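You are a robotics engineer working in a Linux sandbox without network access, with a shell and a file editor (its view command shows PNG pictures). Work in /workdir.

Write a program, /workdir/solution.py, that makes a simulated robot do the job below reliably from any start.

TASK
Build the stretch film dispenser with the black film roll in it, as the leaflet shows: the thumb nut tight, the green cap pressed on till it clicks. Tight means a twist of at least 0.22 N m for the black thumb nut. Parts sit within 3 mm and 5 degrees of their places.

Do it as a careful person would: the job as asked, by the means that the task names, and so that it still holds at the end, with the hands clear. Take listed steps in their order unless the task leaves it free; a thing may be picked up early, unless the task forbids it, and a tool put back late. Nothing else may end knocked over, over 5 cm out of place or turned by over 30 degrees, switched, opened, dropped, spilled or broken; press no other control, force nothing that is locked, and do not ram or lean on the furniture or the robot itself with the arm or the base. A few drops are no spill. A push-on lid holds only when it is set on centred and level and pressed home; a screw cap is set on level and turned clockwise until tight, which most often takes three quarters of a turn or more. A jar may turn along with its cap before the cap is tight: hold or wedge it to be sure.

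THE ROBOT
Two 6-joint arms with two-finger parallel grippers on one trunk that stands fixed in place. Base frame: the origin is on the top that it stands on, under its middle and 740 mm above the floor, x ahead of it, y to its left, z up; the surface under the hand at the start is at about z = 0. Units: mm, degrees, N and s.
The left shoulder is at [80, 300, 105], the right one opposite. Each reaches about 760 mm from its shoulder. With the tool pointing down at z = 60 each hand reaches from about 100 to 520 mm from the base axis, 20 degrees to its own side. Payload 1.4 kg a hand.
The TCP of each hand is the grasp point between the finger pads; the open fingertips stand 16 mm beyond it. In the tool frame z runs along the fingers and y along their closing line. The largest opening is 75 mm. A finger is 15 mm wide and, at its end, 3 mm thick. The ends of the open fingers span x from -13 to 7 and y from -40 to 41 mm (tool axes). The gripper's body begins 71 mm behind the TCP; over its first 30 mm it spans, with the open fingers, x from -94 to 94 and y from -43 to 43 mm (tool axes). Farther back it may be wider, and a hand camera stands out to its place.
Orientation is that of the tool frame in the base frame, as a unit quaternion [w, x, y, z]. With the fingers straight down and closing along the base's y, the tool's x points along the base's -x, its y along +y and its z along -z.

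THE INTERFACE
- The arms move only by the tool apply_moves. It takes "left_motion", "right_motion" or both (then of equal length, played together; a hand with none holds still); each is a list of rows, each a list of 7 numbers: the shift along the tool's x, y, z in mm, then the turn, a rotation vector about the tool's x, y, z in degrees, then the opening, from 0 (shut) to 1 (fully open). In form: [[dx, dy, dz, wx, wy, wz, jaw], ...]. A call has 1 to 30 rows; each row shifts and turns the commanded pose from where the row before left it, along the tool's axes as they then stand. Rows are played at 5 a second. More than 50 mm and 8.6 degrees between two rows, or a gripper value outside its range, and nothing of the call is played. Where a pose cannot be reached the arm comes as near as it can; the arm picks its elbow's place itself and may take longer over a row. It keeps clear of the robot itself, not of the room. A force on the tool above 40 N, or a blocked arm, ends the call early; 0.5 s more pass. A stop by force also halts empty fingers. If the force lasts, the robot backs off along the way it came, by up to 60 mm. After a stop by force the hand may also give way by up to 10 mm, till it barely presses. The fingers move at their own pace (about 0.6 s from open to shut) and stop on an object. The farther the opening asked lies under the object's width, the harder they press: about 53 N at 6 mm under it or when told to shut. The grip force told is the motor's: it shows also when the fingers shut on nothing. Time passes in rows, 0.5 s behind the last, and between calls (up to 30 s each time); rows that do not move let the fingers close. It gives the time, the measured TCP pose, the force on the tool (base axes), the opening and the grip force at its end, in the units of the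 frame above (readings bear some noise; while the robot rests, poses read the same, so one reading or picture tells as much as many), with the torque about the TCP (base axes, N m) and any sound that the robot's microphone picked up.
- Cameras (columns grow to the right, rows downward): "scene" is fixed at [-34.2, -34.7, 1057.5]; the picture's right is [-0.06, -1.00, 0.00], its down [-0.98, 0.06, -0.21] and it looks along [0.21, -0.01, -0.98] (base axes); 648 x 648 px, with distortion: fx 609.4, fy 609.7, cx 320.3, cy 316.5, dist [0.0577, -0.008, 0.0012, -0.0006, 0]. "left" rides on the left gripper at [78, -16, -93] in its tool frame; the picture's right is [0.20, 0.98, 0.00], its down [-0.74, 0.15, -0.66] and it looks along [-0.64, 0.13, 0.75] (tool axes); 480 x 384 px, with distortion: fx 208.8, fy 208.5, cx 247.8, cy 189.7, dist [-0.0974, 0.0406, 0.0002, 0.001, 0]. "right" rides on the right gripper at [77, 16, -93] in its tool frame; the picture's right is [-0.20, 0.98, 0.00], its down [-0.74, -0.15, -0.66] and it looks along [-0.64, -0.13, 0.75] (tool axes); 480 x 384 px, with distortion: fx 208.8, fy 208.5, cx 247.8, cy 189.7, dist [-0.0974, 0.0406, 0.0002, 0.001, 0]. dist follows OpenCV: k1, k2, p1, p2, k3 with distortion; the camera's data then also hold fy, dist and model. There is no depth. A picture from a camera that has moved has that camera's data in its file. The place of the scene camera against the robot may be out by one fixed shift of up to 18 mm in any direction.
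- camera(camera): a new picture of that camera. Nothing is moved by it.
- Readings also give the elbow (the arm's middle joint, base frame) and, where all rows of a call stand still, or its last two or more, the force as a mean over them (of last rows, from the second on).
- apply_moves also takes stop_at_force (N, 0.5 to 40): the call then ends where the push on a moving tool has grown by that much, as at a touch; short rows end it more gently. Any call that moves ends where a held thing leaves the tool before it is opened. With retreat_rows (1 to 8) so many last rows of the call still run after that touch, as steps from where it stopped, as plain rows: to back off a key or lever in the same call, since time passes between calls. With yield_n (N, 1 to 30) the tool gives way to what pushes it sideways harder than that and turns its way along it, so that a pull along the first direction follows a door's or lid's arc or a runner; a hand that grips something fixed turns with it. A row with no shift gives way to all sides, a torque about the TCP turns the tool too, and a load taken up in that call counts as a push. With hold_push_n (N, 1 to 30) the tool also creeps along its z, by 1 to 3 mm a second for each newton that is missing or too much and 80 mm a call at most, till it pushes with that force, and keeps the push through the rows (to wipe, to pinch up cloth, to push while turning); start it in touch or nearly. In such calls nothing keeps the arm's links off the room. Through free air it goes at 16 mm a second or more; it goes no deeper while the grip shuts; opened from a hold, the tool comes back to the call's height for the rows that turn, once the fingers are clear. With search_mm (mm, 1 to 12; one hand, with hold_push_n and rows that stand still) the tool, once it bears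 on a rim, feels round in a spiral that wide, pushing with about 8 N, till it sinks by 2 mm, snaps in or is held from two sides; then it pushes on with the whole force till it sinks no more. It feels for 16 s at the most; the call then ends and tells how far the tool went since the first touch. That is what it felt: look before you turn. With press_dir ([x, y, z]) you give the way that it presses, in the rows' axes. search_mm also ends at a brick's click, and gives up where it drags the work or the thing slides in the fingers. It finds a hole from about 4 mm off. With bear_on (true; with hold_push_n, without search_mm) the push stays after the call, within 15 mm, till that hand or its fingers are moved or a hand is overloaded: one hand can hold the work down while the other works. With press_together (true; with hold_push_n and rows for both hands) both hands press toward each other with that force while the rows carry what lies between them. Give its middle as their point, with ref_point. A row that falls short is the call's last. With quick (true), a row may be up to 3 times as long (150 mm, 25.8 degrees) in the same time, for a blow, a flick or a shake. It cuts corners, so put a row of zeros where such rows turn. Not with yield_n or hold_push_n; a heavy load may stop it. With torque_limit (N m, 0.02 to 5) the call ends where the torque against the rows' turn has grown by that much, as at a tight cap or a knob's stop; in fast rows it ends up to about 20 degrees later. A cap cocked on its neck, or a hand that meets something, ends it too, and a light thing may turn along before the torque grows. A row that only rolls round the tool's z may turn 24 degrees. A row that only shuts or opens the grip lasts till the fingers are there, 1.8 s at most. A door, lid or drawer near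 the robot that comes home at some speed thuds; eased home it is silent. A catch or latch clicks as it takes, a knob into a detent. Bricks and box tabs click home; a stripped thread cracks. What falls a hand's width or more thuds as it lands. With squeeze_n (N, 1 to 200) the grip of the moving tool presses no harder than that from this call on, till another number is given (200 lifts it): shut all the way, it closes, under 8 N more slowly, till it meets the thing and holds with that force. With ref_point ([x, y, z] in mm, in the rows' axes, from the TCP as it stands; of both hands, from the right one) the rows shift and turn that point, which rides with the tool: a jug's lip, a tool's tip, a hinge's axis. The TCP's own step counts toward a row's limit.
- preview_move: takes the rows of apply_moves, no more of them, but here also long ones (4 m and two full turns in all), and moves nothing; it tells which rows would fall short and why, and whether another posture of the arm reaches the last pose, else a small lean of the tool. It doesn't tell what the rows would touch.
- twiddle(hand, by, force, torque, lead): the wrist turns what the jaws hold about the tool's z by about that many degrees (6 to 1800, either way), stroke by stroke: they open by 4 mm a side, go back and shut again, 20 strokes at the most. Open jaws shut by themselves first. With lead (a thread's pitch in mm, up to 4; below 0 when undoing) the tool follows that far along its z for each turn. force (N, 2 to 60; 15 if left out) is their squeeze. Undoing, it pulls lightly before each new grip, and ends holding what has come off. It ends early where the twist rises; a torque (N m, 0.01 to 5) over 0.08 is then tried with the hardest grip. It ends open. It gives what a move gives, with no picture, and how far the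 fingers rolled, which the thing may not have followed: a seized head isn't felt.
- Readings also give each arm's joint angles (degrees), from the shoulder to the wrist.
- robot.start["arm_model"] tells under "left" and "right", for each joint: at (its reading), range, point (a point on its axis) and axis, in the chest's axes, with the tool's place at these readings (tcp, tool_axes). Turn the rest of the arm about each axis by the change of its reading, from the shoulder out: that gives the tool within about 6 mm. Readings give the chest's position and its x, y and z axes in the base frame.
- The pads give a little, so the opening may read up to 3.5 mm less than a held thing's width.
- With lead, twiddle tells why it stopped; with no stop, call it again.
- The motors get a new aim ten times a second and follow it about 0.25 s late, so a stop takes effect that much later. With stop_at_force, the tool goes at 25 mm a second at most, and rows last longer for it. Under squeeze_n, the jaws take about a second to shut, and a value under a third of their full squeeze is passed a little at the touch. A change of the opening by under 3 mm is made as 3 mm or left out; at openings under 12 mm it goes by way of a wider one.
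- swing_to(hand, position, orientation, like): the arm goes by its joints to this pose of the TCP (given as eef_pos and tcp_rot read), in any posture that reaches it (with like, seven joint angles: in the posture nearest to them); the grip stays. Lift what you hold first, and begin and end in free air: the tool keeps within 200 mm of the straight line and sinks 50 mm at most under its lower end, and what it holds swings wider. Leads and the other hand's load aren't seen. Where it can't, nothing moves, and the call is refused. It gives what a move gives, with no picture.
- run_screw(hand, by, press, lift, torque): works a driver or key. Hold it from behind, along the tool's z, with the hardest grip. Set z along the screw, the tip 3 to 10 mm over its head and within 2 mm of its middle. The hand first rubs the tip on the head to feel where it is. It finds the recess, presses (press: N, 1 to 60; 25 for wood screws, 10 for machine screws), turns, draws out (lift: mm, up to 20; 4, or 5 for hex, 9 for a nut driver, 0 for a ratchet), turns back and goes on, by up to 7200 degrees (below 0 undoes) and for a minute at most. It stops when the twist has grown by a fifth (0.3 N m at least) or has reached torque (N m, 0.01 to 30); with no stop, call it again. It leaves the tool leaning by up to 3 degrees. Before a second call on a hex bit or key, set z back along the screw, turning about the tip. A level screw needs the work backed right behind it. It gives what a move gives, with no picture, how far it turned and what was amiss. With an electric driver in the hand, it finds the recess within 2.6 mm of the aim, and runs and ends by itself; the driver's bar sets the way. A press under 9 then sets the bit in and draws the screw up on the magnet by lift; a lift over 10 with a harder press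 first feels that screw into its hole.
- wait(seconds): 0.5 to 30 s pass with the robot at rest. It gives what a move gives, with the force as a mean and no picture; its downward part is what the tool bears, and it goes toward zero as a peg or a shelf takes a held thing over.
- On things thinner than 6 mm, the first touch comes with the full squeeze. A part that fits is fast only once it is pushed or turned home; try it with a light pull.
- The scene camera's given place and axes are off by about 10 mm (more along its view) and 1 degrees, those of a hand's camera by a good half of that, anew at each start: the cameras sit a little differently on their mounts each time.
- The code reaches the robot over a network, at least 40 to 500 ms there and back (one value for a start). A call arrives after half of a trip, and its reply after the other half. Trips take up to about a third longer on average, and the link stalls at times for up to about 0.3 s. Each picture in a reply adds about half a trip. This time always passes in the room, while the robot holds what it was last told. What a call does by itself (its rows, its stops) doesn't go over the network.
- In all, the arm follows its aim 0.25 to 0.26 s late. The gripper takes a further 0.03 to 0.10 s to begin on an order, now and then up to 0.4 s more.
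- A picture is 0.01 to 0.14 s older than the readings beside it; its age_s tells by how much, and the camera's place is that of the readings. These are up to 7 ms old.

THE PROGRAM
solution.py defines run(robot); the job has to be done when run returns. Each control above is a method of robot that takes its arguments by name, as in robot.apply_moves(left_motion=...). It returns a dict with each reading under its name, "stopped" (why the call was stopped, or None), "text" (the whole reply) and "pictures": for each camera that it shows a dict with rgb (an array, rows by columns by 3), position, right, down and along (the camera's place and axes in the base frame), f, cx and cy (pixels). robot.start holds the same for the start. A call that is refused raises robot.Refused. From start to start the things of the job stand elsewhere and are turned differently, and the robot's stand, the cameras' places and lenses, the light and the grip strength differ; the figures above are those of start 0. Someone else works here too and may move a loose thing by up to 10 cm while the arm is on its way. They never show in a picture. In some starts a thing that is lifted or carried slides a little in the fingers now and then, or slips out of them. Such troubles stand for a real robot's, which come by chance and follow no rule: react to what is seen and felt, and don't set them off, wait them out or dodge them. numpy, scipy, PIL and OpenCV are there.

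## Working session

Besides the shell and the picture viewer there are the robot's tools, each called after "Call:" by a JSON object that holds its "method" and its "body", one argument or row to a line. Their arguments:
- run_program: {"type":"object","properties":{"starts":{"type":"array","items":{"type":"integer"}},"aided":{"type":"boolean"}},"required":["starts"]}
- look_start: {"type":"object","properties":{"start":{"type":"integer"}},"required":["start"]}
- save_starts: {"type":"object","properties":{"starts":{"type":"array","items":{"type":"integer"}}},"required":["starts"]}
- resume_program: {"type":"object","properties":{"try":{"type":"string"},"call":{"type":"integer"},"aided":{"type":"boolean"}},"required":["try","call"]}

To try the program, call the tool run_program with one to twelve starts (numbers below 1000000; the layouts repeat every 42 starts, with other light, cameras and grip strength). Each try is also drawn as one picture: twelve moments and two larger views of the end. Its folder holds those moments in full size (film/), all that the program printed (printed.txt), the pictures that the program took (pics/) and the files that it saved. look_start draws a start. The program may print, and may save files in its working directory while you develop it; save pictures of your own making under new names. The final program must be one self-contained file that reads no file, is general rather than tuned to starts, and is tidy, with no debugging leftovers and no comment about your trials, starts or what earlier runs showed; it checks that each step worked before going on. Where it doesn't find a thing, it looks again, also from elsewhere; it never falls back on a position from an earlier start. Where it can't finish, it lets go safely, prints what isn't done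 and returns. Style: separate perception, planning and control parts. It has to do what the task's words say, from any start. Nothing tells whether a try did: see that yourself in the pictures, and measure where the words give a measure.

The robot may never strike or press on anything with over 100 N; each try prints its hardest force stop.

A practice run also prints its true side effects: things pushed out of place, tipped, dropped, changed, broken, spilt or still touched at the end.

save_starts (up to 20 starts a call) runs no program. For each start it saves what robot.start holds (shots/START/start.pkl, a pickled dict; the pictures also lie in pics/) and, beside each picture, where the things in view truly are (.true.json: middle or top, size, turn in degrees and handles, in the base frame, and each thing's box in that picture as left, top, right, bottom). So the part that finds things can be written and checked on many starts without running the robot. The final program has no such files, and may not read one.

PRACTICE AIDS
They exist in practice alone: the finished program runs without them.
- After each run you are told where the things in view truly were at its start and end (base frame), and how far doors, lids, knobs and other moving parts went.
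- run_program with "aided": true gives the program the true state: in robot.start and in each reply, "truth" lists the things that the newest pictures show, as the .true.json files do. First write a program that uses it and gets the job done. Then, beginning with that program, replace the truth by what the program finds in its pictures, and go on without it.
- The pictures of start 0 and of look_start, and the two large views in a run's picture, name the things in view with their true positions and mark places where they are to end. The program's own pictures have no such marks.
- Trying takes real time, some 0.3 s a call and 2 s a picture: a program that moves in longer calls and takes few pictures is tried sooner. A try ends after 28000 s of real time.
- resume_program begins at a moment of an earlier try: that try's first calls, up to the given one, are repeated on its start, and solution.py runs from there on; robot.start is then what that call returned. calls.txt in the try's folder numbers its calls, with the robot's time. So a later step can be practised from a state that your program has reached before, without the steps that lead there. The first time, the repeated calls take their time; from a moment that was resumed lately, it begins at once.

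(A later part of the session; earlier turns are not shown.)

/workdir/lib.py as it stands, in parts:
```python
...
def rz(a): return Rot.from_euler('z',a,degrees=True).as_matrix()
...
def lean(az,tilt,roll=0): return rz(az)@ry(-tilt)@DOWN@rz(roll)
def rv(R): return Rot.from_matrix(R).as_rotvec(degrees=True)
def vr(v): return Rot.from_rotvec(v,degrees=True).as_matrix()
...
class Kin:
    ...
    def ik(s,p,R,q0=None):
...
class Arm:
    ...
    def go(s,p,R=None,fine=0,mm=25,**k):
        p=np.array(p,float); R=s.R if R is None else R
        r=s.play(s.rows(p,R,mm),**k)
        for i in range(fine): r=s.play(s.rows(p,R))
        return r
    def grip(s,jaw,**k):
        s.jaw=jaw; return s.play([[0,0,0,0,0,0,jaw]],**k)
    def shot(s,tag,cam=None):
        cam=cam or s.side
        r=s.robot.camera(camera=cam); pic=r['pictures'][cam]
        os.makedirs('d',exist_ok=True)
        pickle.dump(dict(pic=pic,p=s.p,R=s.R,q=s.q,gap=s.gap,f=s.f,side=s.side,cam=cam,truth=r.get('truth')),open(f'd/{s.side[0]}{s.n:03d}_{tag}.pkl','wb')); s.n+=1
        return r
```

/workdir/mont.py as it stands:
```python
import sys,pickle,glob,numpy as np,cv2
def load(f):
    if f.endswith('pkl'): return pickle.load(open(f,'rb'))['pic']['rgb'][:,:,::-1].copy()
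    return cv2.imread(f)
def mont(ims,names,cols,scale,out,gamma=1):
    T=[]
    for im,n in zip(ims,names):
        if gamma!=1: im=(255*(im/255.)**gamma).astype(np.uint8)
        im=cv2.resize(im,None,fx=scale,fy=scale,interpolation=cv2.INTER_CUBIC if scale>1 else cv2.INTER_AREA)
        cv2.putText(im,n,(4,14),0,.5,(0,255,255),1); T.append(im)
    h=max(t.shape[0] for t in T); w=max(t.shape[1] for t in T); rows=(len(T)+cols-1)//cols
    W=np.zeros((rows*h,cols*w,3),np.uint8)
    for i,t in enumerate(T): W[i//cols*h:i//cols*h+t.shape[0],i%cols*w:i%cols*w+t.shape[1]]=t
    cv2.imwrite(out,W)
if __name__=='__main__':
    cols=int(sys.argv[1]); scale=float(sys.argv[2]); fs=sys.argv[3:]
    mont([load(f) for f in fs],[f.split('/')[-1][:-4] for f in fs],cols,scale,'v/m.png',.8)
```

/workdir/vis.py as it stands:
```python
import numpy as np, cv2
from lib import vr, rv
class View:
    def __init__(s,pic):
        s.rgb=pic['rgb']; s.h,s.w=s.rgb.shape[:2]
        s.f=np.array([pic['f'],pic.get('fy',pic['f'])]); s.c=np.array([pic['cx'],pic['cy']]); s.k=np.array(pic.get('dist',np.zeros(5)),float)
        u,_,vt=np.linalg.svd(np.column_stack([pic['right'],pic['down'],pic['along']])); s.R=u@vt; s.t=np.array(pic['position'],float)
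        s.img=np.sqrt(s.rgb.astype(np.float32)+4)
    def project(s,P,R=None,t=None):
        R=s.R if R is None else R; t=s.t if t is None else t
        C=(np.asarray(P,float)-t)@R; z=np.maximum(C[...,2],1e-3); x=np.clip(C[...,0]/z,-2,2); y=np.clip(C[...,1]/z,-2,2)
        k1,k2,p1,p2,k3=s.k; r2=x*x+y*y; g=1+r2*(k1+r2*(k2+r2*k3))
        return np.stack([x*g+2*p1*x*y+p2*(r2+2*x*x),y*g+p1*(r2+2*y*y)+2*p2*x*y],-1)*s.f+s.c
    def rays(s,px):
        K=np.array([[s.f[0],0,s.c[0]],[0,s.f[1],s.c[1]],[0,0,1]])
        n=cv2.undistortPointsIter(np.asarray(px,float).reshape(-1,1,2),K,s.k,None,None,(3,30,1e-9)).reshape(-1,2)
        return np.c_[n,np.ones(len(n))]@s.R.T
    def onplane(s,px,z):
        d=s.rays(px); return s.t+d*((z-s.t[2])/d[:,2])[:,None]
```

```bash
cd /workdir; cat >> vis.py <<'E'
from scipy.ndimage import map_coordinates, gaussian_filter1d
def seg(a,b,n):
    a=np.array(a,float);b=np.array(b,float); s=(np.arange(n)+.5)/n
    return a+s[:,None]*(b-a), np.tile((b-a)/np.linalg.norm(b-a),(n,1))
def box_edges(eye,c,hx,hy,z0,z1,step=8):
    out=[]; C=np.array([(hx,hy),(-hx,hy),(-hx,-hy),(hx,-hy)])+c
    for i in range(4):
        a,b=C[i],C[(i+1)%4]; d=b-a; n=np.array([d[1],-d[0]]); near=(eye[:2]-a)@n>0
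        out.append(seg([*a,z0 if near else z1],[*b,z0 if near else z1],int(np.linalg.norm(d)/step)))
    return out
def side_edges(eye,c,r,z0,z1,step=6):
    d=eye[:2]-c; D=np.linalg.norm(d); a=np.arctan2(d[1],d[0]); b=np.arccos(min(r/D,1)); out=[]
    for sg in (1,-1):
        p=c+r*np.array([np.cos(a+sg*b),np.sin(a+sg*b)]); n=max(1,int((z1-z0)/step))
        out.append(seg([*p,z1],[*p,z0],n) if sg<0 else seg([*p,z0],[*p,z1],n))
    return out
def arc(eye,c,r,z,a0,a1,n):
    d=eye[:2]-c; a=np.arctan2(d[1],d[0])+np.radians(a0+(a1-a0)*(np.arange(n)+.5)/n)
    return np.c_[c[0]+r*np.cos(a),c[1]+r*np.sin(a),np.full(n,z)],np.c_[-np.sin(a),np.cos(a),np.zeros(n)]
def profiles(v,u,nrm,L,half=2,img=None):
    img=v.img if img is None else img
    s=np.arange(-L-1,L+1.01,.5); tg=np.c_[nrm[:,1],-nrm[:,0]]; acc=0
    for k in range(-half,half+1):
        q=(u+k*tg)[:,None]+s[None,:,None]*nrm[:,None]
        acc=acc+cv2.remap(img,q[...,0].astype(np.float32),q[...,1].astype(np.float32),cv2.INTER_CUBIC,borderMode=cv2.BORDER_REPLICATE)
    acc/=2*half+1
    return s[2:-2],(acc[:,4:]-acc[:,:-4]+acc[:,3:-1]-acc[:,1:-3])/3
E
cat > t3.py <<'E'
from lib import *; from vis import *; from mont import mont
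import glob
from scipy.optimize import least_squares
G0=dict(h=13.5,y1=43,y2=-43,zs=35,z2=180,r=4,rs=9,hx=55,hy=95,bx=329,by=-199,bhx=86,bhy=74,x1=0,x2=0,z1=196)
def model(eye,G):
    c=np.array([305,15.]); c1=c+[G['x1'],G['y1']]; c2=c+[G['x2'],G['y2']]
    E=[('plate',e) for e in box_edges(eye,c,G['hx'],G['hy'],0.5,G['h']-.5)]
    E+=[('rod',e) for e in side_edges(eye,c1,G['r'],20,188)+side_edges(eye,c2,G['r'],40,172)]
    E+=[('tip',arc(eye,c1,3,G['z1'],130,230,3)),('tip',arc(eye,c2,3,G['z2'],130,230,3)),('tip',arc(eye,c2,G['rs'],G['zs'],0,360,10)),('tip',arc(eye,c2,G['rs'],G['h'],-70,70,4)),('tip',arc(eye,c1,G['r'],G['h'],-50,50,2))]
    E+=[('board',e) for e in box_edges(eye,np.array([G['bx'],G['by']]),G['bhx'],G['bhy'],8,8)]
    return np.vstack([e[0] for _,e in E]),np.vstack([e[1] for _,e in E]),np.concatenate([[k]*len(e[0]) for k,e in E])
def fit(v,G,eye0=None,coarse=True):
    R,t=v.R.copy(),v.t.copy(); eye=t.copy() if eye0 is None else eye0
    f=v.rgb.astype(np.float32); sm=f.sum(2)+20
    dark=cv2.dilate(cv2.morphologyEx((cv2.blur(f.max(2),(3,3))<48).astype(np.uint8),cv2.MORPH_OPEN,np.ones((5,5))),np.ones((7,7)))
    if coarse:
        blue=cv2.GaussianBlur(np.clip(((f[...,2]-f[...,0])/sm-.08)*10,-.5,1),(0,0),1)
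        g=np.array([[305+x,15+y,13] for x in np.linspace(-52,52,9) for y in np.linspace(-92,92,14)])
        o=np.array([[305+x,15+y,13] for x in (-65,65) for y in np.linspace(-92,92,14)]+[[305+x,15+y,13] for y in (-105,105) for x in np.linspace(-52,52,9)])
        best=(-1e9,)
        for a in np.arange(-8,8.1,.5):
          for b in np.arange(-8,8.1,.5):
            R2=R@vr([a,b,0]); sc=0
            for pts,sg in((g,1),(o,-2)):
                u=v.project(pts,R2,t); sc+=sg*map_coordinates(blue,[u[:,1],u[:,0]],order=1,cval=.2).sum()
            if sc>best[0]: best=(sc,R2)
        R=best[1]
    for L,sig in [(10,5),(8,3),(5,2),(4,1.2),(3,1),(3,.8)]:
        P,T,K=model(eye,G); u=v.project(P,R,t); tg=v.project(P+.5*T,R,t)-u; tg/=np.linalg.norm(tg,axis=1)[:,None]+1e-9; n=np.c_[tg[:,1],-tg[:,0]]
        ok=(u[:,0]>3)&(u[:,0]<v.w-4)&(u[:,1]>3)&(u[:,1]<v.h-4); ui=np.clip(u.round().astype(int),0,[v.w-1,v.h-1]); ok&=dark[ui[:,1],ui[:,0]]==0
        if sig>1.5: ok&=(K=='plate')|(K=='board')
        s,d=profiles(v,u,n,L); g=np.linalg.norm(d,axis=2)
        g[K=='plate']=np.abs(d[K=='plate']@np.array([-.4,-.4,.8]))*2
        sc=g*np.exp(-s**2/(2*(sig*1.5)**2)); sc[:,1:-1]*=(g[:,1:-1]>=g[:,2:])&(g[:,1:-1]>=g[:,:-2]); i=np.clip(sc[:,1:-1].argmax(1)+1,1,len(s)-2); a=np.arange(len(i))
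        off=s[i]+.25*(g[a,i+1]-g[a,i-1])/np.maximum(2*g[a,i]-g[a,i+1]-g[a,i-1],1e-6); w=np.clip(g[a,i]/.5,0,1)*ok*(sc[a,i]>0)
        tgt=u+np.clip(off,-L,L)[:,None]*n
        def res(x):
            R2=R@vr(x[:3]); t2=t+x[3:]
            return np.r_[w*((v.project(P,R2,t2)-tgt)*n).sum(1),(t2-v.t)/30]
        r=least_squares(res,np.zeros(6),loss='cauchy',f_scale=sig/2.5); R=R@vr(r.x[:3]); t=t+r.x[3:]
    return R,t,tgt,n,w,r.fun[:-3],eye
if __name__=='__main__':
    fs=sorted(glob.glob('runs/005_start0/d/*_b*.pkl')); D=[pickle.load(open(f,'rb')) for f in fs]; V=[View(d['pic']) for d in D]; G=dict(G0)
    for it in range(3):
        F=[fit(v,G) for v in V]; keys=[k for k in G if k not in('hy',)]
        good=[i for i,f in enumerate(F) if (np.abs(f[5])[f[4]>.3]<.7).mean()>.7]
        n0=[len(model(F[i][6],G)[0]) for i in good]
        def res(x):
            G2=dict(G); G2.update(zip(keys,x[:len(keys)])); out=[]
            for j,i in enumerate(good):
                R,t,tgt,n,w,_,eye=F[i]; y=x[len(keys)+6*j:][:6]; P=model(eye,G2)[0]
                if len(P)!=len(w): P=model(eye,G)[0]
                out.append(w*((V[i].project(P,R@vr(y[:3]),t+y[3:])-tgt)*n).sum(1))
            return np.concatenate(out)
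        r=least_squares(res,np.r_[[G[k] for k in keys],np.zeros(6*len(good))],loss='cauchy',f_scale=.3,max_nfev=8); G.update(zip(keys,r.x)); print(len(good),{k:round(float(x),2) for k,x in G.items()})
    ims=[]
    for f,v,d,(R,t,tgt,n,w,rs,eye) in zip(fs,V,D,F):
        print(f[-24:],'dt',(t-v.t).round(1),'drot(tool)',rv(d['R'].T@R@v.R.T@d['R']).round(2),'inl %.2f'%(np.abs(rs)[w>.3]<.7).mean(),'mad %.2f'%np.median(np.abs(rs)[w>.3]),d['q'])
        im=cv2.resize(v.rgb[:,:,::-1],None,fx=2,fy=2,interpolation=cv2.INTER_CUBIC); u=v.project(model(eye,G)[0],R,t)
        for p,ww,e in zip(u,w,rs): cv2.circle(im,tuple(((p+.5)*2-.5).round().astype(int)),1,(0,0,255) if ww<.3 or abs(e)>.7 else (0,255,255),-1)
        ims.append(im[:500,150:800])
    mont(ims[:15:2]+ims[15::4],[f[-20:] for f in fs[:15:2]+fs[15::4]],3,1,'v/m.png')
E
time python3 t3.py
```

```text
20 {'h': 15.03, 'y1': 42.82, 'y2': -42.97, 'zs': 34.47, 'z2': 179.02, 'r': 3.83, 'rs': 8.67, 'hx': 53.89, 'hy': 95.0, 'bx': 327.76, 'by': -197.08, 'bhx': 84.74, 'bhy': 75.05, 'x1': -0.35, 'x2': -0.67, 'z1': 195.22}
20 {'h': 15.75, 'y1': 42.9, 'y2': -43.18, 'zs': 34.83, 'z2': 179.2, 'r': 3.81, 'rs': 8.75, 'hx': 53.79, 'hy': 95.0, 'bx': 327.92, 'by': -198.93, 'bhx': 84.94, 'bhy': 75.99, 'x1': -0.32, 'x2': -0.78, 'z1': 195.61}
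24 {'h': 15.76, 'y1': 42.93, 'y2': -43.17, 'zs': 34.84, 'z2': 179.18, 'r': 3.8, 'rs': 8.73, 'hx': 53.75, 'hy': 95.0, 'bx': 327.91, 'by': -198.96, 'bhx': 84.9, 'bhy': 76.0, 'x1': -0.36, 'x2': -0.78, 'z1': 195.61}
d/l001_b100_240_22_0.pkl dt [ 4.   3.8 -1.5] drot(tool) [-0.18  0.94  2.03] inl 0.93 mad 0.12 [ 45.1 -10.8  87.3  81.3  90.3   0.3]
d/l003_b100_200_12_0.pkl dt [ 4.4  5.1 -3.2] drot(tool) [-0.11  0.72  1.9 ] inl 0.95 mad 0.14 [44.7 -4.9 91.4 81.7 89.8 -0.1]
/d/l005_b100_160_5_0.pkl dt [ 4.3  5.6 -3.9] drot(tool) [-0.01  0.62  1.81] inl 0.92 mad 0.16 [44.8 -0.4 96.7 78.8 90.1  0. ]
/d/l007_b60_170_15_0.pkl dt [ 5.3  4.7 -4.2] drot(tool) [-0.14  0.74  1.99] inl 0.98 mad 0.11 [44.7 -0.4 94.  71.4 89.9 -0.3]
d/l009_b100_170_30_0.pkl dt [-1.9  6.1  0.6] drot(tool) [-0.63  1.1   1.54] inl 0.81 mad 0.31 [ 4.460e+01 -2.350e+01  1.151e+02  5.830e+01  8.990e+01 -1.000e-01]
/l011_b100_230_30_25.pkl dt [ 2.6  6.8 -5.4] drot(tool) [-0.55  0.57  2.47] inl 0.93 mad 0.12 [ 50.  -16.9  96.1  74.6 104.5  26.8]
l013_b100_230_30_-25.pkl dt [ 6.2  1.8 -5.8] drot(tool) [0.41 0.21 2.09] inl 0.91 mad 0.13 [ 39.5 -17.1  96.4  74.2  75.6 -26.7]
/d/l015_b50_240_25_0.pkl dt [ 6.6  4.4 -5. ] drot(tool) [-0.08  0.65  2.16] inl 0.93 mad 0.11 [44.8 -3.1 81.5 76.6 89.8 -0.2]
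0/d/l017_b0_240_25_0.pkl dt [ 7.4  3.4 -4.9] drot(tool) [-0.1   0.81  2.19] inl 0.93 mad 0.18 [44.8  8.3 69.3 77.2 90.4  0.2]
0/d/l020_b0_222_20_0.pkl dt [ 7.2  3.4 -6.6] drot(tool) [-0.06  0.57  2.34] inl 0.92 mad 0.17 [44.7 11.3 69.5 79.5 89.9 -0.1]
0/d/l023_b0_222_35_0.pkl dt [ 18.5  -1.5 -25.4] drot(tool) [ 1.36 -0.42  1.97] inl 0.72 mad 0.34 [44.7 -4.  90.5 58.5 89.8 -0.1]
0/d/l026_b0_300_38_0.pkl dt [ 34.6  87.9 -12.2] drot(tool) [ 7.06 -1.14  0.96] inl 0.69 mad 0.36 [44.8  1.8 65.8 74.2 89.9  0.1]
/d/l029_b0_235_30_35.pkl dt [ 3.8  6.5 -6.3] drot(tool) [-0.81  0.58  2.6 ] inl 0.90 mad 0.17 [ 49.6   6.3  74.1  76.4 108.8  36.1]
d/l032_b0_235_30_-35.pkl dt [  7.5  -1.8 -11.8] drot(tool) [ 0.46 -0.36  2.28] inl 0.89 mad 0.19 [ 40.    6.3  73.7  76.3  71.4 -36.1]
d/l035_b100_240_22_0.pkl dt [ 4.7  4.2 -1.5] drot(tool) [-0.14  0.88  1.84] inl 0.94 mad 0.13 [ 44.6 -10.8  87.7  81.2  89.9  -0.1]
d/r001_b100_240_22_0.pkl dt [-10.2  12.2 -10.8] drot(tool) [1.88 0.89 1.13] inl 0.66 mad 0.38 [48.3 -6.1 83.5 80.6 90.2  0.1]
d/r003_b100_200_12_0.pkl dt [ 0.1  0.7 -8.8] drot(tool) [-0.13  1.16  1.04] inl 0.83 mad 0.21 [47.9  0.  86.7 81.6 89.9 -0.2]
/d/r005_b100_160_5_0.pkl dt [ 0.1  1.3 -9.3] drot(tool) [0.   1.31 1.27] inl 0.80 mad 0.15 [48.   4.4 91.7 79.6 90.   0.2]
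/d/r007_b60_170_15_0.pkl dt [ -2.3   6.3 -11.9] drot(tool) [0.89 1.02 0.96] inl 0.73 mad 0.33 [48.   4.5 89.1 71.4 90.  -0.1]
d/r009_b100_170_30_0.pkl dt [-8.5  6.5 -9. ] drot(tool) [1.01 0.59 0.5 ] inl 0.68 mad 0.38 [ 47.8 -18.9 112.5  56.3  89.5  -0.4]
/r011_b100_230_30_25.pkl dt [ -7.2   5.7 -15.1] drot(tool) [0.54 0.45 0.15] inl 0.61 mad 0.50 [ 43.4 -12.7  93.1  73.1  75.8 -26.5]
r013_b100_230_30_-25.pkl dt [-4.1  1.1 -1.5] drot(tool) [0.19 0.89 0.68] inl 0.78 mad 0.23 [ 53.  -12.6  92.8  73.2 104.6  26.5]
/d/r015_b50_240_25_0.pkl dt [  3.    1.8 -12.5] drot(tool) [-0.43  0.92  0.4 ] inl 0.81 mad 0.18 [48.1  1.5 77.1 76.5 90.   0.1]
0/d/r017_b0_240_25_0.pkl dt [  2.1   2.4 -12.4] drot(tool) [-0.3   0.93  0.59] inl 0.94 mad 0.16 [48.1 13.4 63.2 78.4 90.1  0.1]
0/d/r020_b0_222_20_0.pkl dt [  2.5   2.3 -12.7] drot(tool) [-0.32  0.98  0.71] inl 0.90 mad 0.16 [48.1 17.1 62.  81.  89.9 -0.3]
0/d/r023_b0_222_35_0.pkl dt [  3.7   2.8 -10.5] drot(tool) [-0.48  1.22  0.53] inl 0.93 mad 0.12 [47.9  0.9 85.5 58.8 90.   0.2]
0/d/r026_b0_300_38_0.pkl dt [3.1 1.6 3.8] drot(tool) [0.74 3.52 2.03] inl 0.70 mad 0.30 [48.1  6.8 60.6 74.6 89.9 -0.1]
/d/r029_b0_235_30_35.pkl dt [ -2.1   7.8 -14.7] drot(tool) [-0.72  0.72  1.06] inl 0.92 mad 0.12 [ 43.8  11.7  68.   77.   71.7 -35.4]
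d/r032_b0_235_30_-35.pkl dt [12.9  7.9 -7.7] drot(tool) [1.73 2.63 0.54] inl 0.87 mad 0.16 [ 52.6  11.2  67.9  76.7 108.8  35.6]
d/r035_b100_240_22_0.pkl dt [-8.4 13.3 -9.1] drot(tool) [1.71 1.31 1.2 ] inl 0.65 mad 0.48 [48.1 -5.9 83.7 80.9 90.2  0.2]
real	0m47.379s
user	0m50.541s
sys	0m0.368s
```

View /workdir/v/m.png

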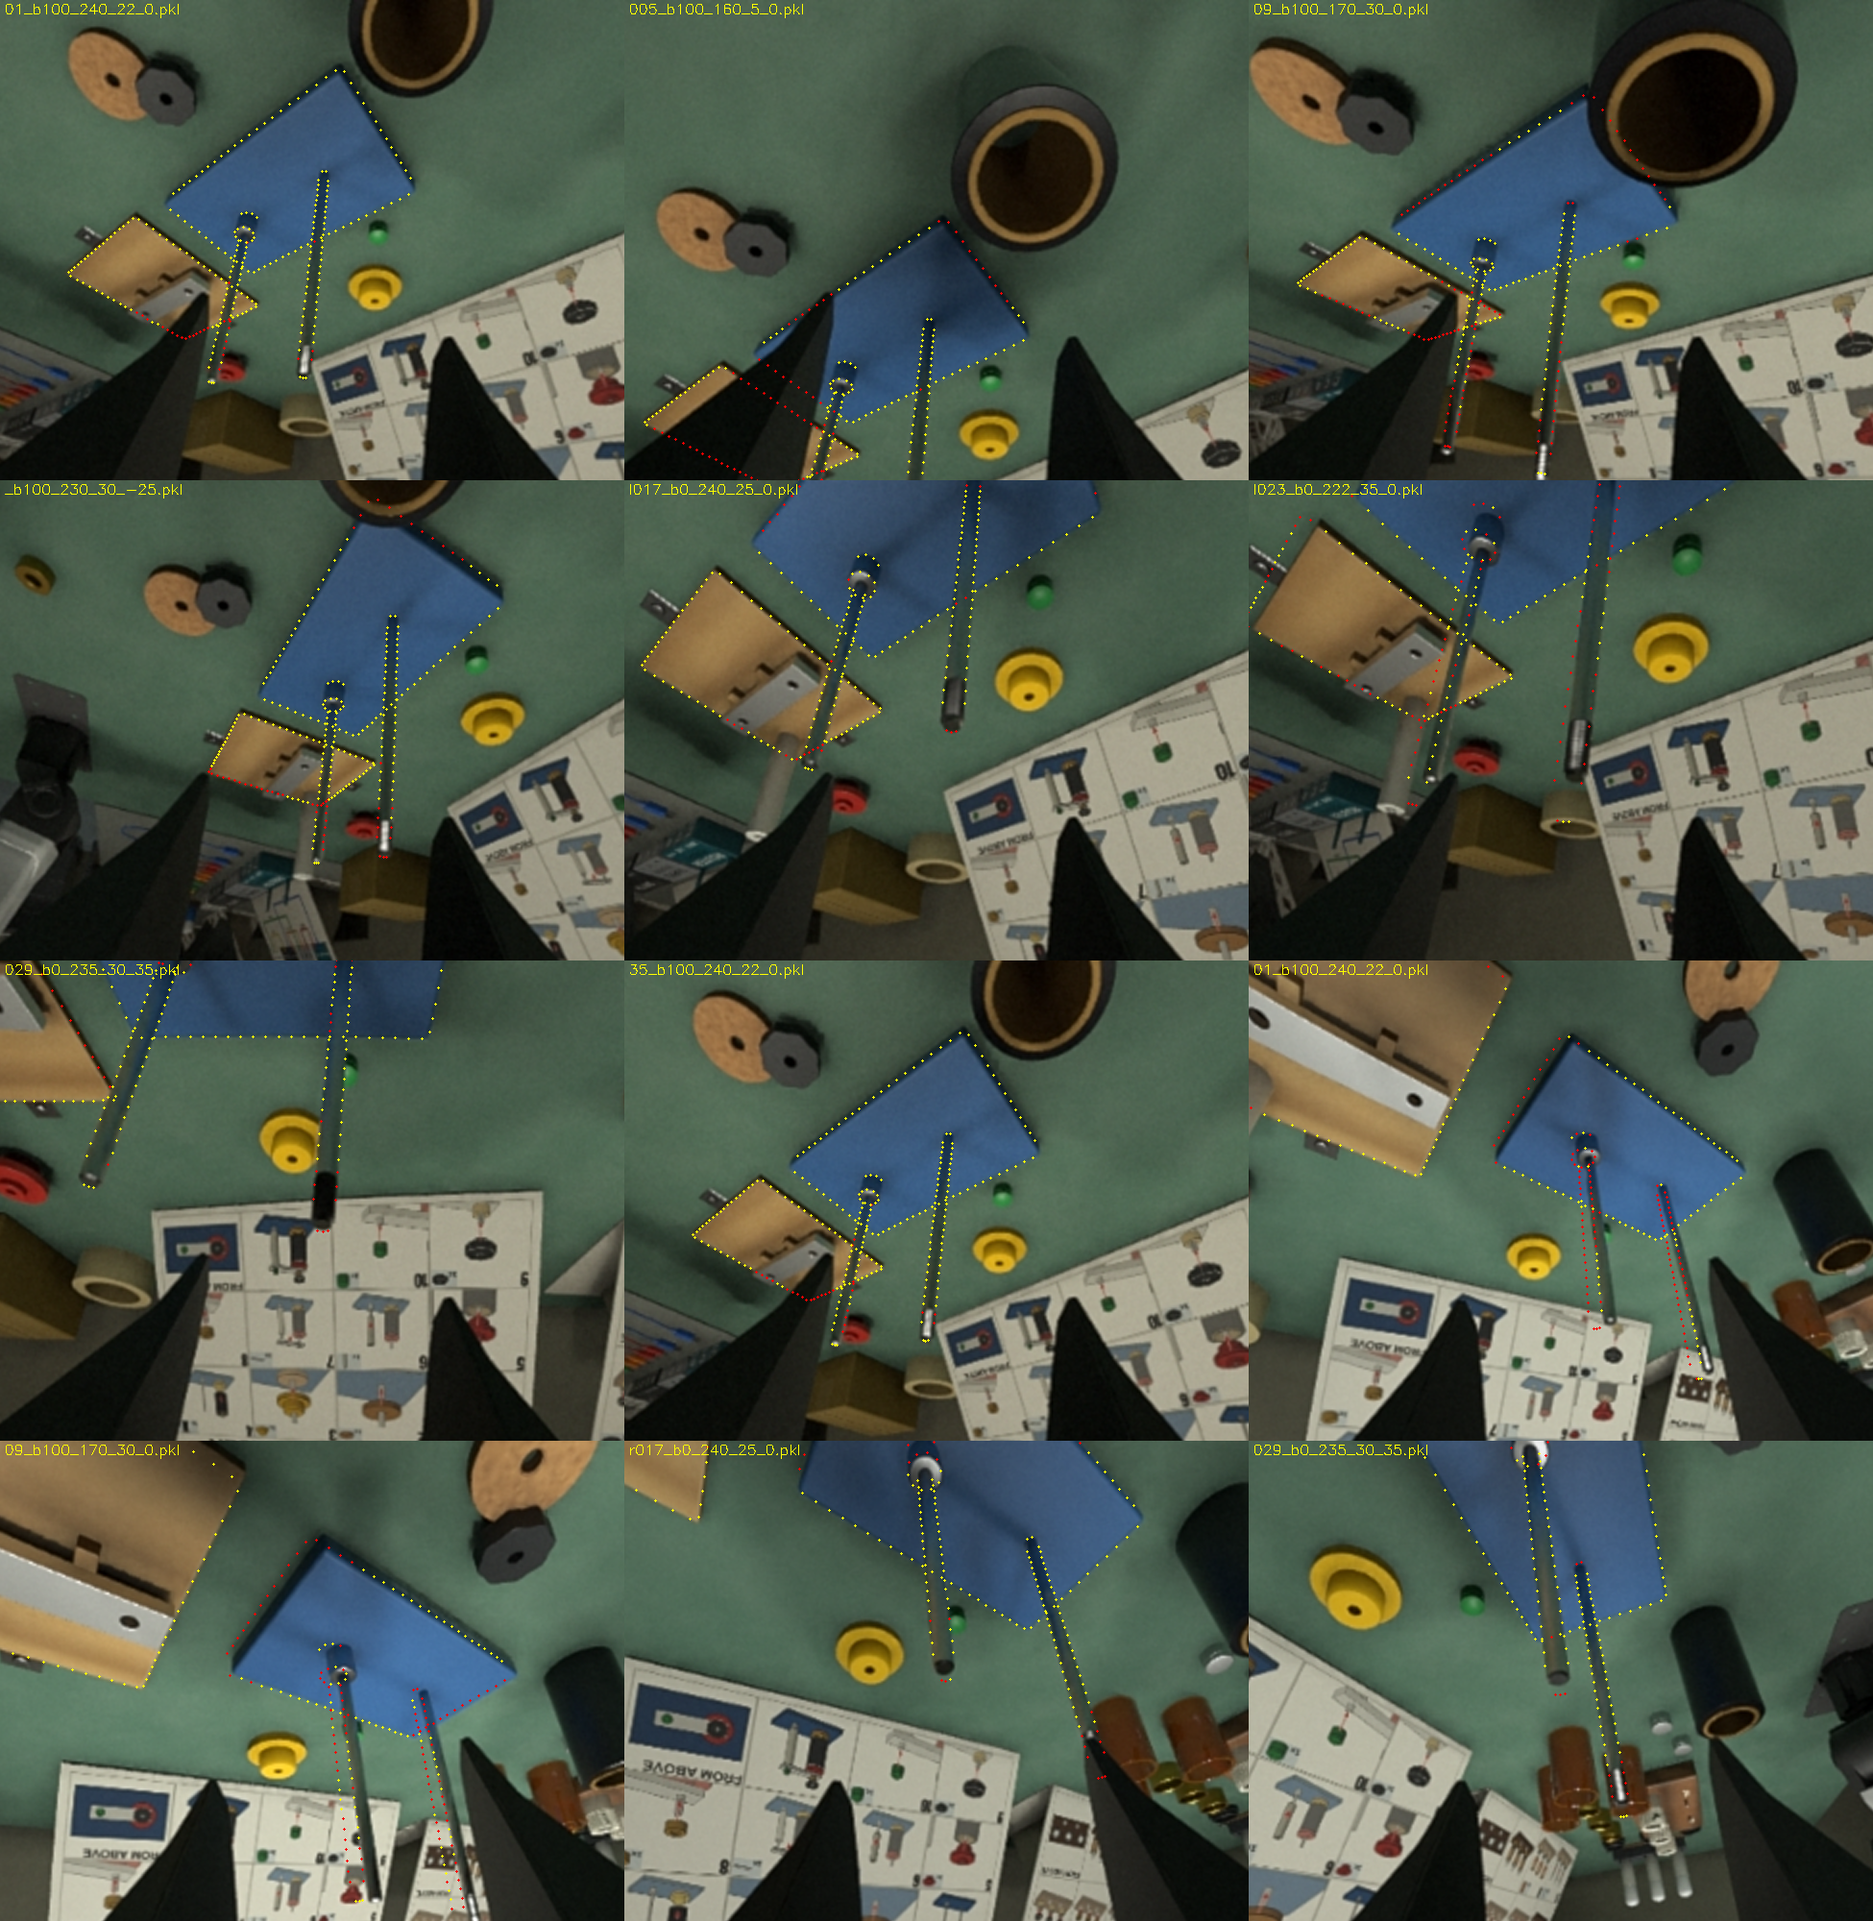

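```bash
cd /workdir; cat > solution.py <<'E'
import sys; sys.path.insert(0,'/workdir')
from lib import *
def run(robot):
    L=Arm(robot,'left'); R=Arm(robot,'right')
    for A in (L,R): A.go(A.p+[-10,0,90],lean(0,22))
    A=R
    A.go([380,-250,400],lean(10,70)); 
    for roll in (0,90,-90,-45,45):
        Rr=lean(35,115,roll); p=np.array([330,-110,620.]); print(A.kin.ik(p,Rr,A.q))
        if roll in(-90,): A.go(p,lean(35,115,0))
        A.go(p,Rr,fine=1)
        for j in (1,.3): A.grip(j); A.shot(f'r{roll}_{j}','scene')
    A.go(p,lean(35,115,0))
    A.grip(1)
    A.go([330,-30,330],lean(60,80,0),fine=1)
    L.go([300,130,300],lean(-70,50,0),fine=1)
    for roll in (0,45,90,0,-45,-90):
        A.go([330,-30,330],lean(70,85,roll),fine=1); A.shot(f'f{roll}','left')
E
```

```text
(no output)
```

Call:
{"method": "run_program", "body": {
  "starts": [0]
}}

```text
start 0: the program ran to its end; ended at 73 s after 58 calls; force stops 0; side effects: none; picture: runs/006_start0/film.png
truly, at the start (base frame, mm): cork brake disc middle [169.0, -22.0, 5.0], turned 90.0 degrees; yellow core plug middle [457.0, 14.0, 14.0], turned 161.0 degrees; black film roll middle [224.0, 171.0, 53.0], turned 63.0 degrees; red core plug middle [495.0, -272.0, 18.0], turned -116.0 degrees; white guide roller middle [388.0, -245.0, 69.0], turned -90.0 degrees; bridge bar middle [334.0, -193.0, 23.0], turned -91.0 degrees; brass collar middle [68.0, -56.0, 6.0], turned 101.0 degrees; black thumb nut middle [195.0, 4.0, 11.0], turned -48.0 degrees; green end cap middle [389.0, 57.0, 9.0], turned 179.0 degrees; amber shade middle [395.0, 290.0, 43.0], turned 90.0 degrees; amber shade middle [445.0, 370.0, 43.0], turned 90.0 degrees; amber shade middle [345.0, 370.0, 43.0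], turned 90.0 degrees; silver knob middle [280.0, 300.0, 9.0], turned 90.0 degrees; silver knob middle [260.0, 370.0, 9.0], turned 90.0 degrees; brass sleeve middle [435.0, 485.0, 15.0], turned 90.0 degrees; brass sleeve middle [435.0, 570.0, 15.0], turned 90.0 degrees
truly, at the end (base frame, mm): cork brake disc middle [169.0, -22.0, 5.0], turned 90.0 degrees; yellow core plug middle [457.0, 14.0, 14.0], turned 161.0 degrees; black film roll middle [224.0, 171.0, 53.0], turned 63.0 degrees; red core plug middle [495.0, -272.0, 18.0], turned -116.0 degrees; white guide roller middle [388.0, -245.0, 69.0], turned -90.0 degrees; bridge bar middle [334.0, -193.0, 23.0], turned -91.0 degrees; brass collar middle [68.0, -56.0, 6.0], turned 101.0 degrees; black thumb nut middle [195.0, 4.0, 11.0], turned -48.0 degrees; green end cap middle [389.0, 57.0, 9.0], turned 179.0 degrees; dispenser base middle [305.0, 15.0, 98.0], turned -90.0 degrees; amber shade middle [395.0, 290.0, 43.0], turned 90.0 degrees; silver knob middle [280.0, 300.0, 9.0], turned 90.0 degrees; amber shade middle [345.0, 370.0, 43.0], turned 90.0 degrees; silver knob middle [260.0, 370.0, 9.0], turned 90.0 degrees; amber shade middle [445.0, 370.0, 43.0], turned 90.0 degrees; leaflet middle [635.0, 56.0, 133.0], turned -82.0 degrees
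(array([ 35.28610308, -17.29758979,  68.13404329,  14.16868953,
        90.25312373,  -0.12209637]), np.float64(0.00013525902420158544), np.float64(66.13404328735864))
(array([ 21.45079162, -20.55458232,  83.31182969,   1.62252897,
        77.73536443,  95.81376796]), np.float64(0.0006177050625215326), np.float64(22.186232044907328))
(array([ 49.03954163, -20.49533194,  83.29646531,   1.53343036,
       102.69523146, 263.96687741]), np.float64(0.00018858901883245357), np.float64(-145.9668774092114))
(array([ 45.88017414, -18.32613987,  73.02435311,   9.90766084,
        99.84400577, -49.64472076]), np.float64(0.0001150695230374936), np.float64(68.3552792393727))
(array([ 24.65725965, -18.36684672,  73.02990076,   9.9803996 ,
        80.62960063,  49.4089393 ]), np.float64(1.0388018720679625e-05), np.float64(68.5910607032537))
```

```bash
cd /workdir; cat > t4.py <<'E'
from lib import *; from vis import *; from mont import mont
import glob
def ortho(f,ax,off,rng,sc=3):
    d=pickle.load(open(f,'rb')); v=View(d['pic']); a=np.arange(rng[0],rng[1],1/sc); z=np.arange(-260,40,1/sc); A,Z=np.meshgrid(a,z)
    P=np.zeros(A.shape+(3,)); P[...,ax]=A; P[...,1-ax]=off; P[...,2]=Z
    u=v.project(d['p']+P@d['R'].T).astype(np.float32); im=cv2.remap(v.rgb[:,:,::-1].copy(),u[...,0],u[...,1],cv2.INTER_CUBIC); im=(255*(im/255.)**.6).astype(np.uint8)
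    print(f,'view dir in tool',((d['p']-v.t)@d['R']).round())
    for g in range(-260,200,20):
        for h in range(-260,200,20): cv2.circle(im,(int((g-rng[0])*sc),int((h+260)*sc)),2,(0,0,255) if g%100==0 or h%100==0 else (0,255,255),-1)
    return im
d='runs/006_start0/d/'
F=sorted(glob.glob(d+'*')); print(F)
ims=[ortho(F[2],0,0,(-130,110)),ortho(F[4],0,0,(-130,110)),ortho(F[0],1,-60,(-90,90)),ortho(F[1],1,-60,(-90,90)),ortho(F[3],0,0,(-130,110)),ortho(F[5],0,0,(-130,110))]
mont(ims,['']*6,3,.9,'v/m.png')
E
python3 t4.py
```

```text
['runs/006_start0/d/r000_r0_1.pkl', 'runs/006_start0/d/r001_r0_0.3.pkl', 'runs/006_start0/d/r002_r90_1.pkl', 'runs/006_start0/d/r003_r90_0.3.pkl', 'runs/006_start0/d/r004_r-90_1.pkl', 'runs/006_start0/d/r005_r-90_0.3.pkl', 'runs/006_start0/d/r006_r-45_1.pkl', 'runs/006_start0/d/r007_r-45_0.3.pkl', 'runs/006_start0/d/r008_r45_1.pkl', 'runs/006_start0/d/r009_r45_0.3.pkl', 'runs/006_start0/d/r010_f0.pkl', 'runs/006_start0/d/r011_f45.pkl', 'runs/006_start0/d/r012_f90.pkl', 'runs/006_start0/d/r013_f0.pkl', 'runs/006_start0/d/r014_f-45.pkl', 'runs/006_start0/d/r015_f-90.pkl']
runs/006_start0/d/r002_r90_1.pkl view dir in tool [-272. -504.   46.]
runs/006_start0/d/r004_r-90_1.pkl view dir in tool [269. 505.  45.]
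runs/006_start0/d/r000_r0_1.pkl view dir in tool [ 504. -268.   42.]
runs/006_start0/d/r001_r0_0.3.pkl view dir in tool [ 504. -268.   43.]
runs/006_start0/d/r003_r90_0.3.pkl view dir in tool [-274. -503.   46.]
runs/006_start0/d/r005_r-90_0.3.pkl view dir in tool [268. 505.  42.]
```

View /workdir/v/m.png

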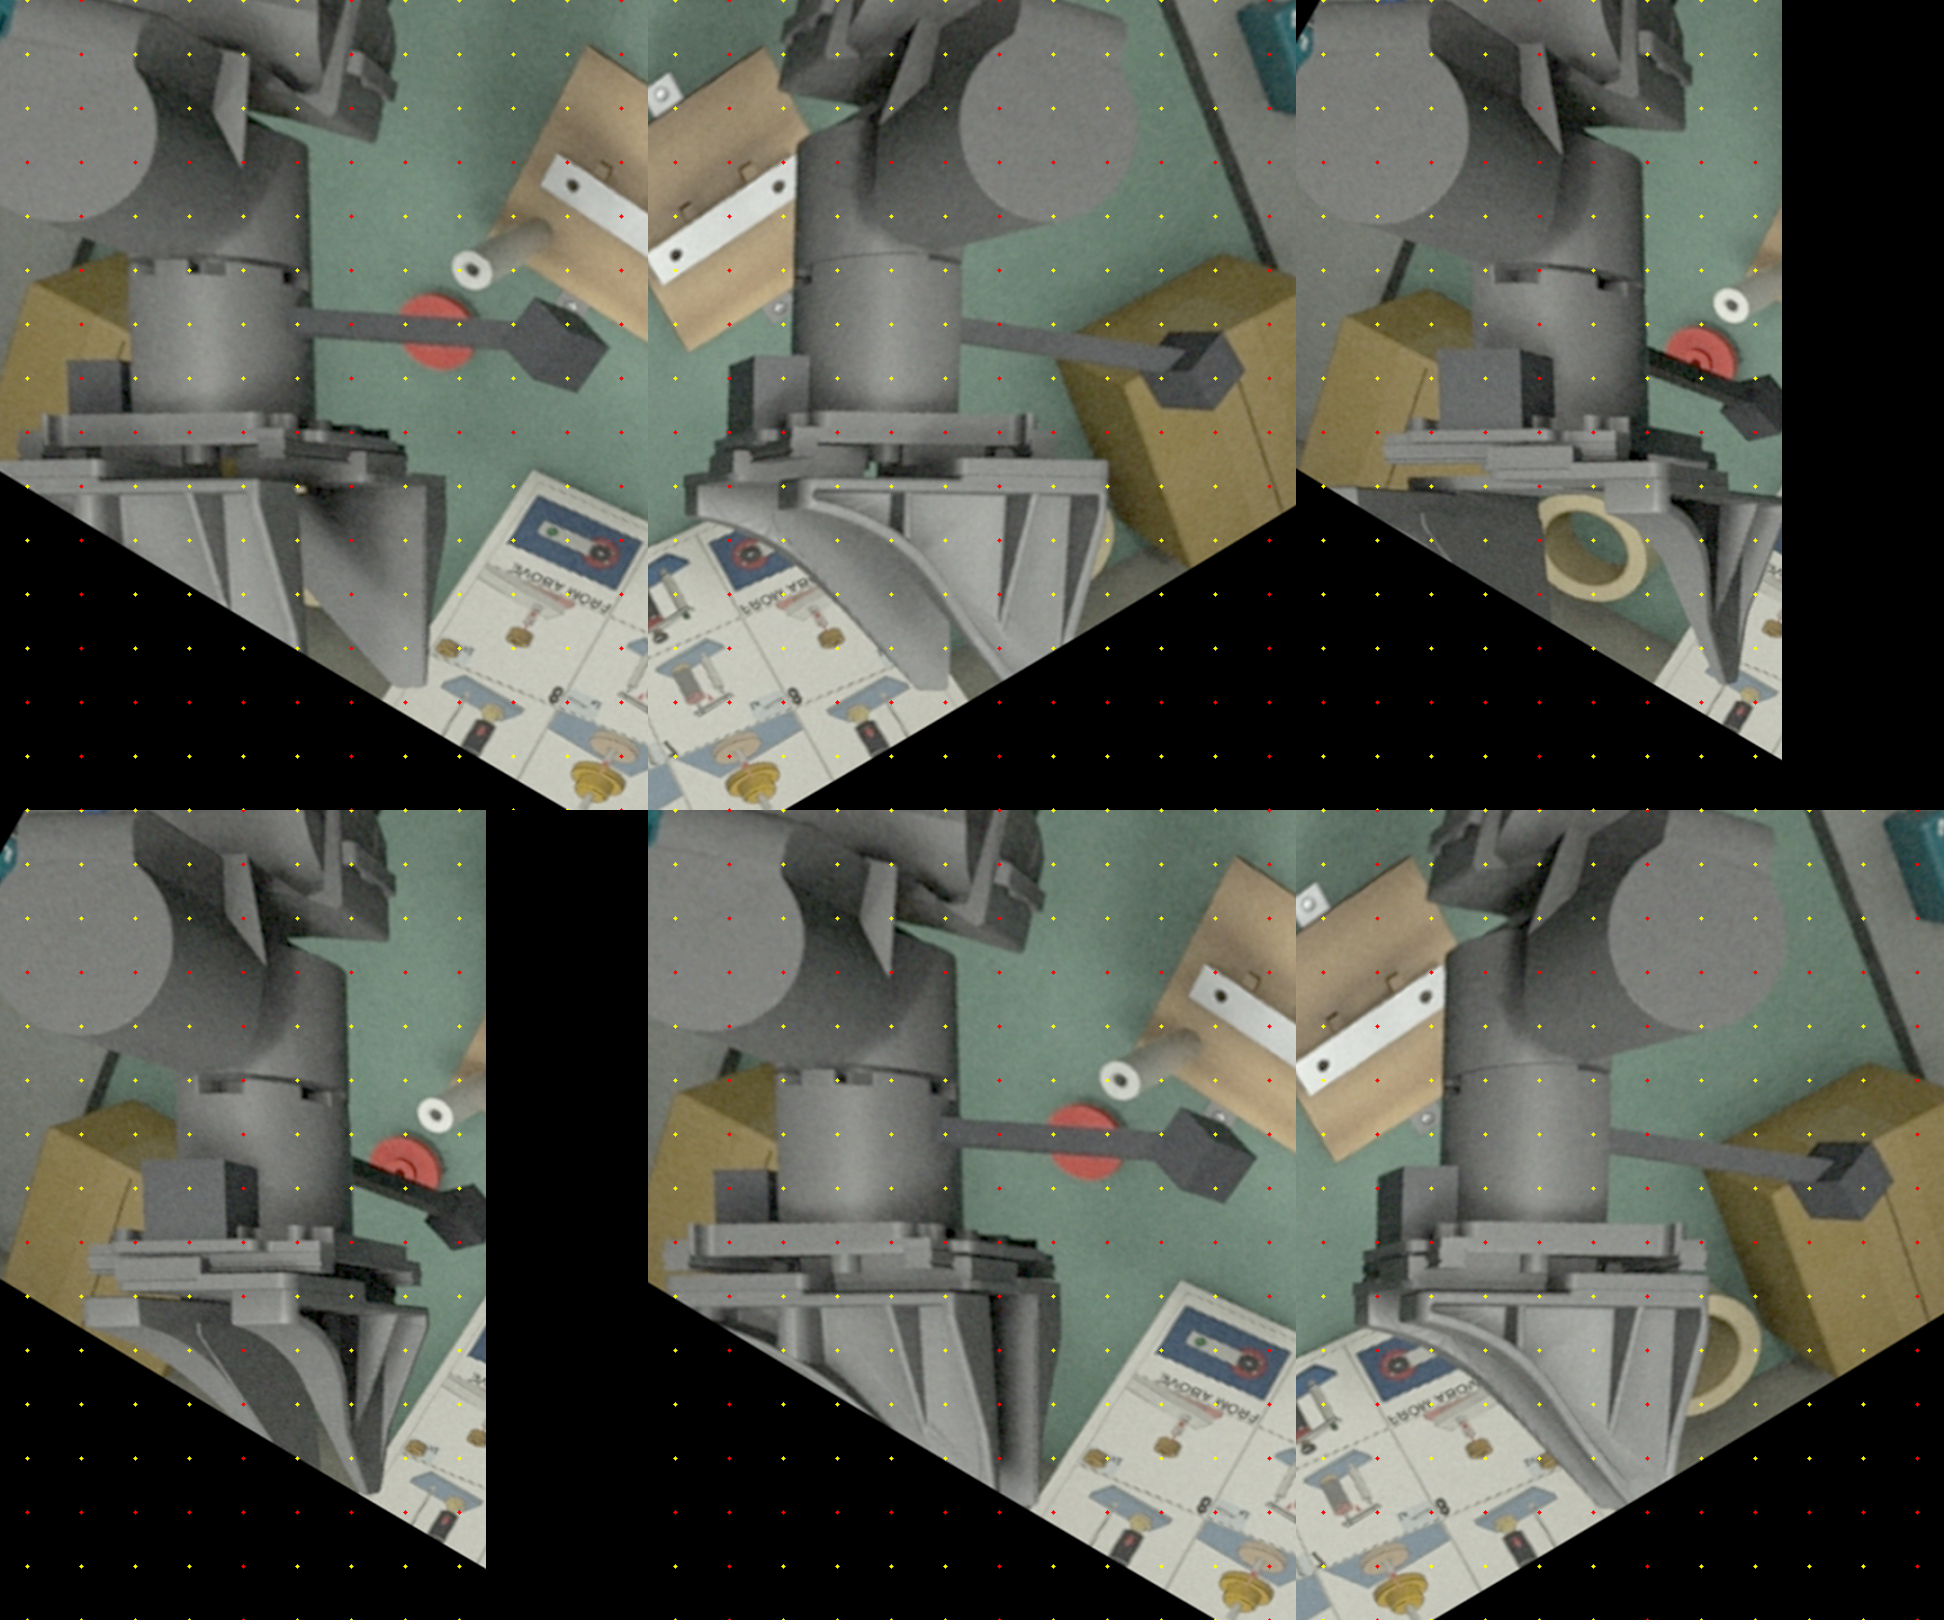

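```bash
cd /workdir; cat > solution.py <<'E'
import sys; sys.path.insert(0,'/workdir')
from lib import *
def run(robot):
    L=Arm(robot,'left'); R=Arm(robot,'right')
    for A in (L,R): A.go(A.p+[-10,0,90],lean(0,22))
    A=R
    A.go([380,-250,400],lean(10,70)); 
    p=np.array([200,60,520.]); eye=robot.start['pictures']['scene']['position']
    def face(roll):
        d=p-eye; d/=np.linalg.norm(d); z=np.array([.35,1,0]); z-=d*(z@d); z/=np.linalg.norm(z)
        return np.column_stack([d,np.cross(z,d),z])@rz(roll)
    for roll in (0,90,0,-90):
        Rr=face(roll); print(A.kin.ik(p,Rr,A.q))
        A.go(p,Rr,fine=1)
        for j in (1,.3): A.grip(j); A.shot(f'r{roll}_{j}','scene')
E
```

```text
(no output)
```

Call:
{"method": "run_program", "body": {
  "starts": [0]
}}

```text
start 0: the program ran to its end; ended at 34 s after 27 calls; force stops 0; side effects: none; picture: runs/007_start0/film.png
truly, at the start (base frame, mm): cork brake disc middle [169.0, -22.0, 5.0], turned 90.0 degrees; yellow core plug middle [457.0, 14.0, 14.0], turned 161.0 degrees; black film roll middle [224.0, 171.0, 53.0], turned 63.0 degrees; red core plug middle [495.0, -272.0, 18.0], turned -116.0 degrees; white guide roller middle [388.0, -245.0, 69.0], turned -90.0 degrees; bridge bar middle [334.0, -193.0, 23.0], turned -91.0 degrees; brass collar middle [68.0, -56.0, 6.0], turned 101.0 degrees; black thumb nut middle [195.0, 4.0, 11.0], turned -48.0 degrees; green end cap middle [389.0, 57.0, 9.0], turned 179.0 degrees; amber shade middle [395.0, 290.0, 43.0], turned 90.0 degrees; amber shade middle [445.0, 370.0, 43.0], turned 90.0 degrees; amber shade middle [345.0, 370.0, 43.0], turned 90.0 degrees; silver knob middle [280.0, 300.0, 9.0], turned 90.0 degrees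; silver knob middle [260.0, 370.0, 9.0], turned 90.0 degrees; brass sleeve middle [435.0, 485.0, 15.0], turned 90.0 degrees; brass sleeve middle [435.0, 570.0, 15.0], turned 90.0 degrees
truly, at the end (base frame, mm): cork brake disc middle [169.0, -22.0, 5.0], turned 90.0 degrees; yellow core plug middle [457.0, 14.0, 14.0], turned 161.0 degrees; black film roll middle [224.0, 171.0, 53.0], turned 63.0 degrees; red core plug middle [495.0, -272.0, 18.0], turned -116.0 degrees; white guide roller middle [388.0, -245.0, 69.0], turned -90.0 degrees; bridge bar middle [334.0, -193.0, 23.0], turned -91.0 degrees; brass collar middle [68.0, -56.0, 6.0], turned 101.0 degrees; black thumb nut middle [195.0, 4.0, 11.0], turned -48.0 degrees; green end cap middle [389.0, 57.0, 9.0], turned 179.0 degrees; amber shade middle [395.0, 290.0, 43.0], turned 90.0 degrees; amber shade middle [345.0, 370.0, 43.0], turned 90.0 degrees; amber shade middle [445.0, 370.0, 43.0], turned 90.0 degrees; silver knob middle [280.0, 300.0, 9.0], turned 90.0 degrees; silver knob middle [260.0, 370.0, 9.0], turned 90.0 degrees; brass sleeve middle [435.0, 485.0, 15.0], turned 90.0 degrees; brass sleeve middle [435.0, 570.0, 15.0], turned 90.0 degrees
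(array([ 66.82329667, -18.97017707,  88.66874737,   4.75327824,
        80.88447517, -17.67539176]), np.float64(0.0005477885448048144), np.float64(69.0298229327363))
(array([ 53.50259213, -17.55572974,  94.75954301,  -3.78030265,
        68.0796842 ,  76.14252482]), np.float64(0.00021044772710007077), np.float64(41.85747517997916))
(array([ 66.82330614, -18.96996281,  88.66813957,   4.75396899,
        80.88448331, -17.67542728]), np.float64(0.00029368071553984167), np.float64(69.03003719141769))
(array([  73.97510719,  -22.14022578,  104.46987264,   -7.68772567,
         87.77870858, -109.58963931]), np.float64(4.2002785385058965e-05), np.float64(8.410360686196512))
```

```bash
cd /workdir; sed -i "s#^d='runs/006_start0/d/'#d='runs/007_start0/d/'#; s#^ims=.*#ims=[ortho(F[2],0,0,(-130,110)),ortho(F[6],0,0,(-130,110)),ortho(F[0],1,-20,(-100,100)),ortho(F[3],0,0,(-130,110)),ortho(F[7],0,0,(-130,110)),ortho(F[1],1,-20,(-100,100))]#" t4.py; python3 t4.py; cp v/m.png v/a.png; python3 mont.py 3 1.2 runs/006_start0/d/r01[0-5]*
```

```text
['runs/007_start0/d/r000_r0_1.pkl', 'runs/007_start0/d/r001_r0_0.3.pkl', 'runs/007_start0/d/r002_r90_1.pkl', 'runs/007_start0/d/r003_r90_0.3.pkl', 'runs/007_start0/d/r004_r0_1.pkl', 'runs/007_start0/d/r005_r0_0.3.pkl', 'runs/007_start0/d/r006_r-90_1.pkl', 'runs/007_start0/d/r007_r-90_0.3.pkl']
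runs/007_start0/d/r002_r90_1.pkl view dir in tool [   1. -597.    2.]
runs/007_start0/d/r006_r-90_1.pkl view dir in tool [ -6. 595.   2.]
runs/007_start0/d/r000_r0_1.pkl view dir in tool [594.   4.   1.]
runs/007_start0/d/r003_r90_0.3.pkl view dir in tool [  -1. -597.    1.]
runs/007_start0/d/r007_r-90_0.3.pkl view dir in tool [ -6. 595.  -0.]
runs/007_start0/d/r001_r0_0.3.pkl view dir in tool [593.   4.  -2.]
```

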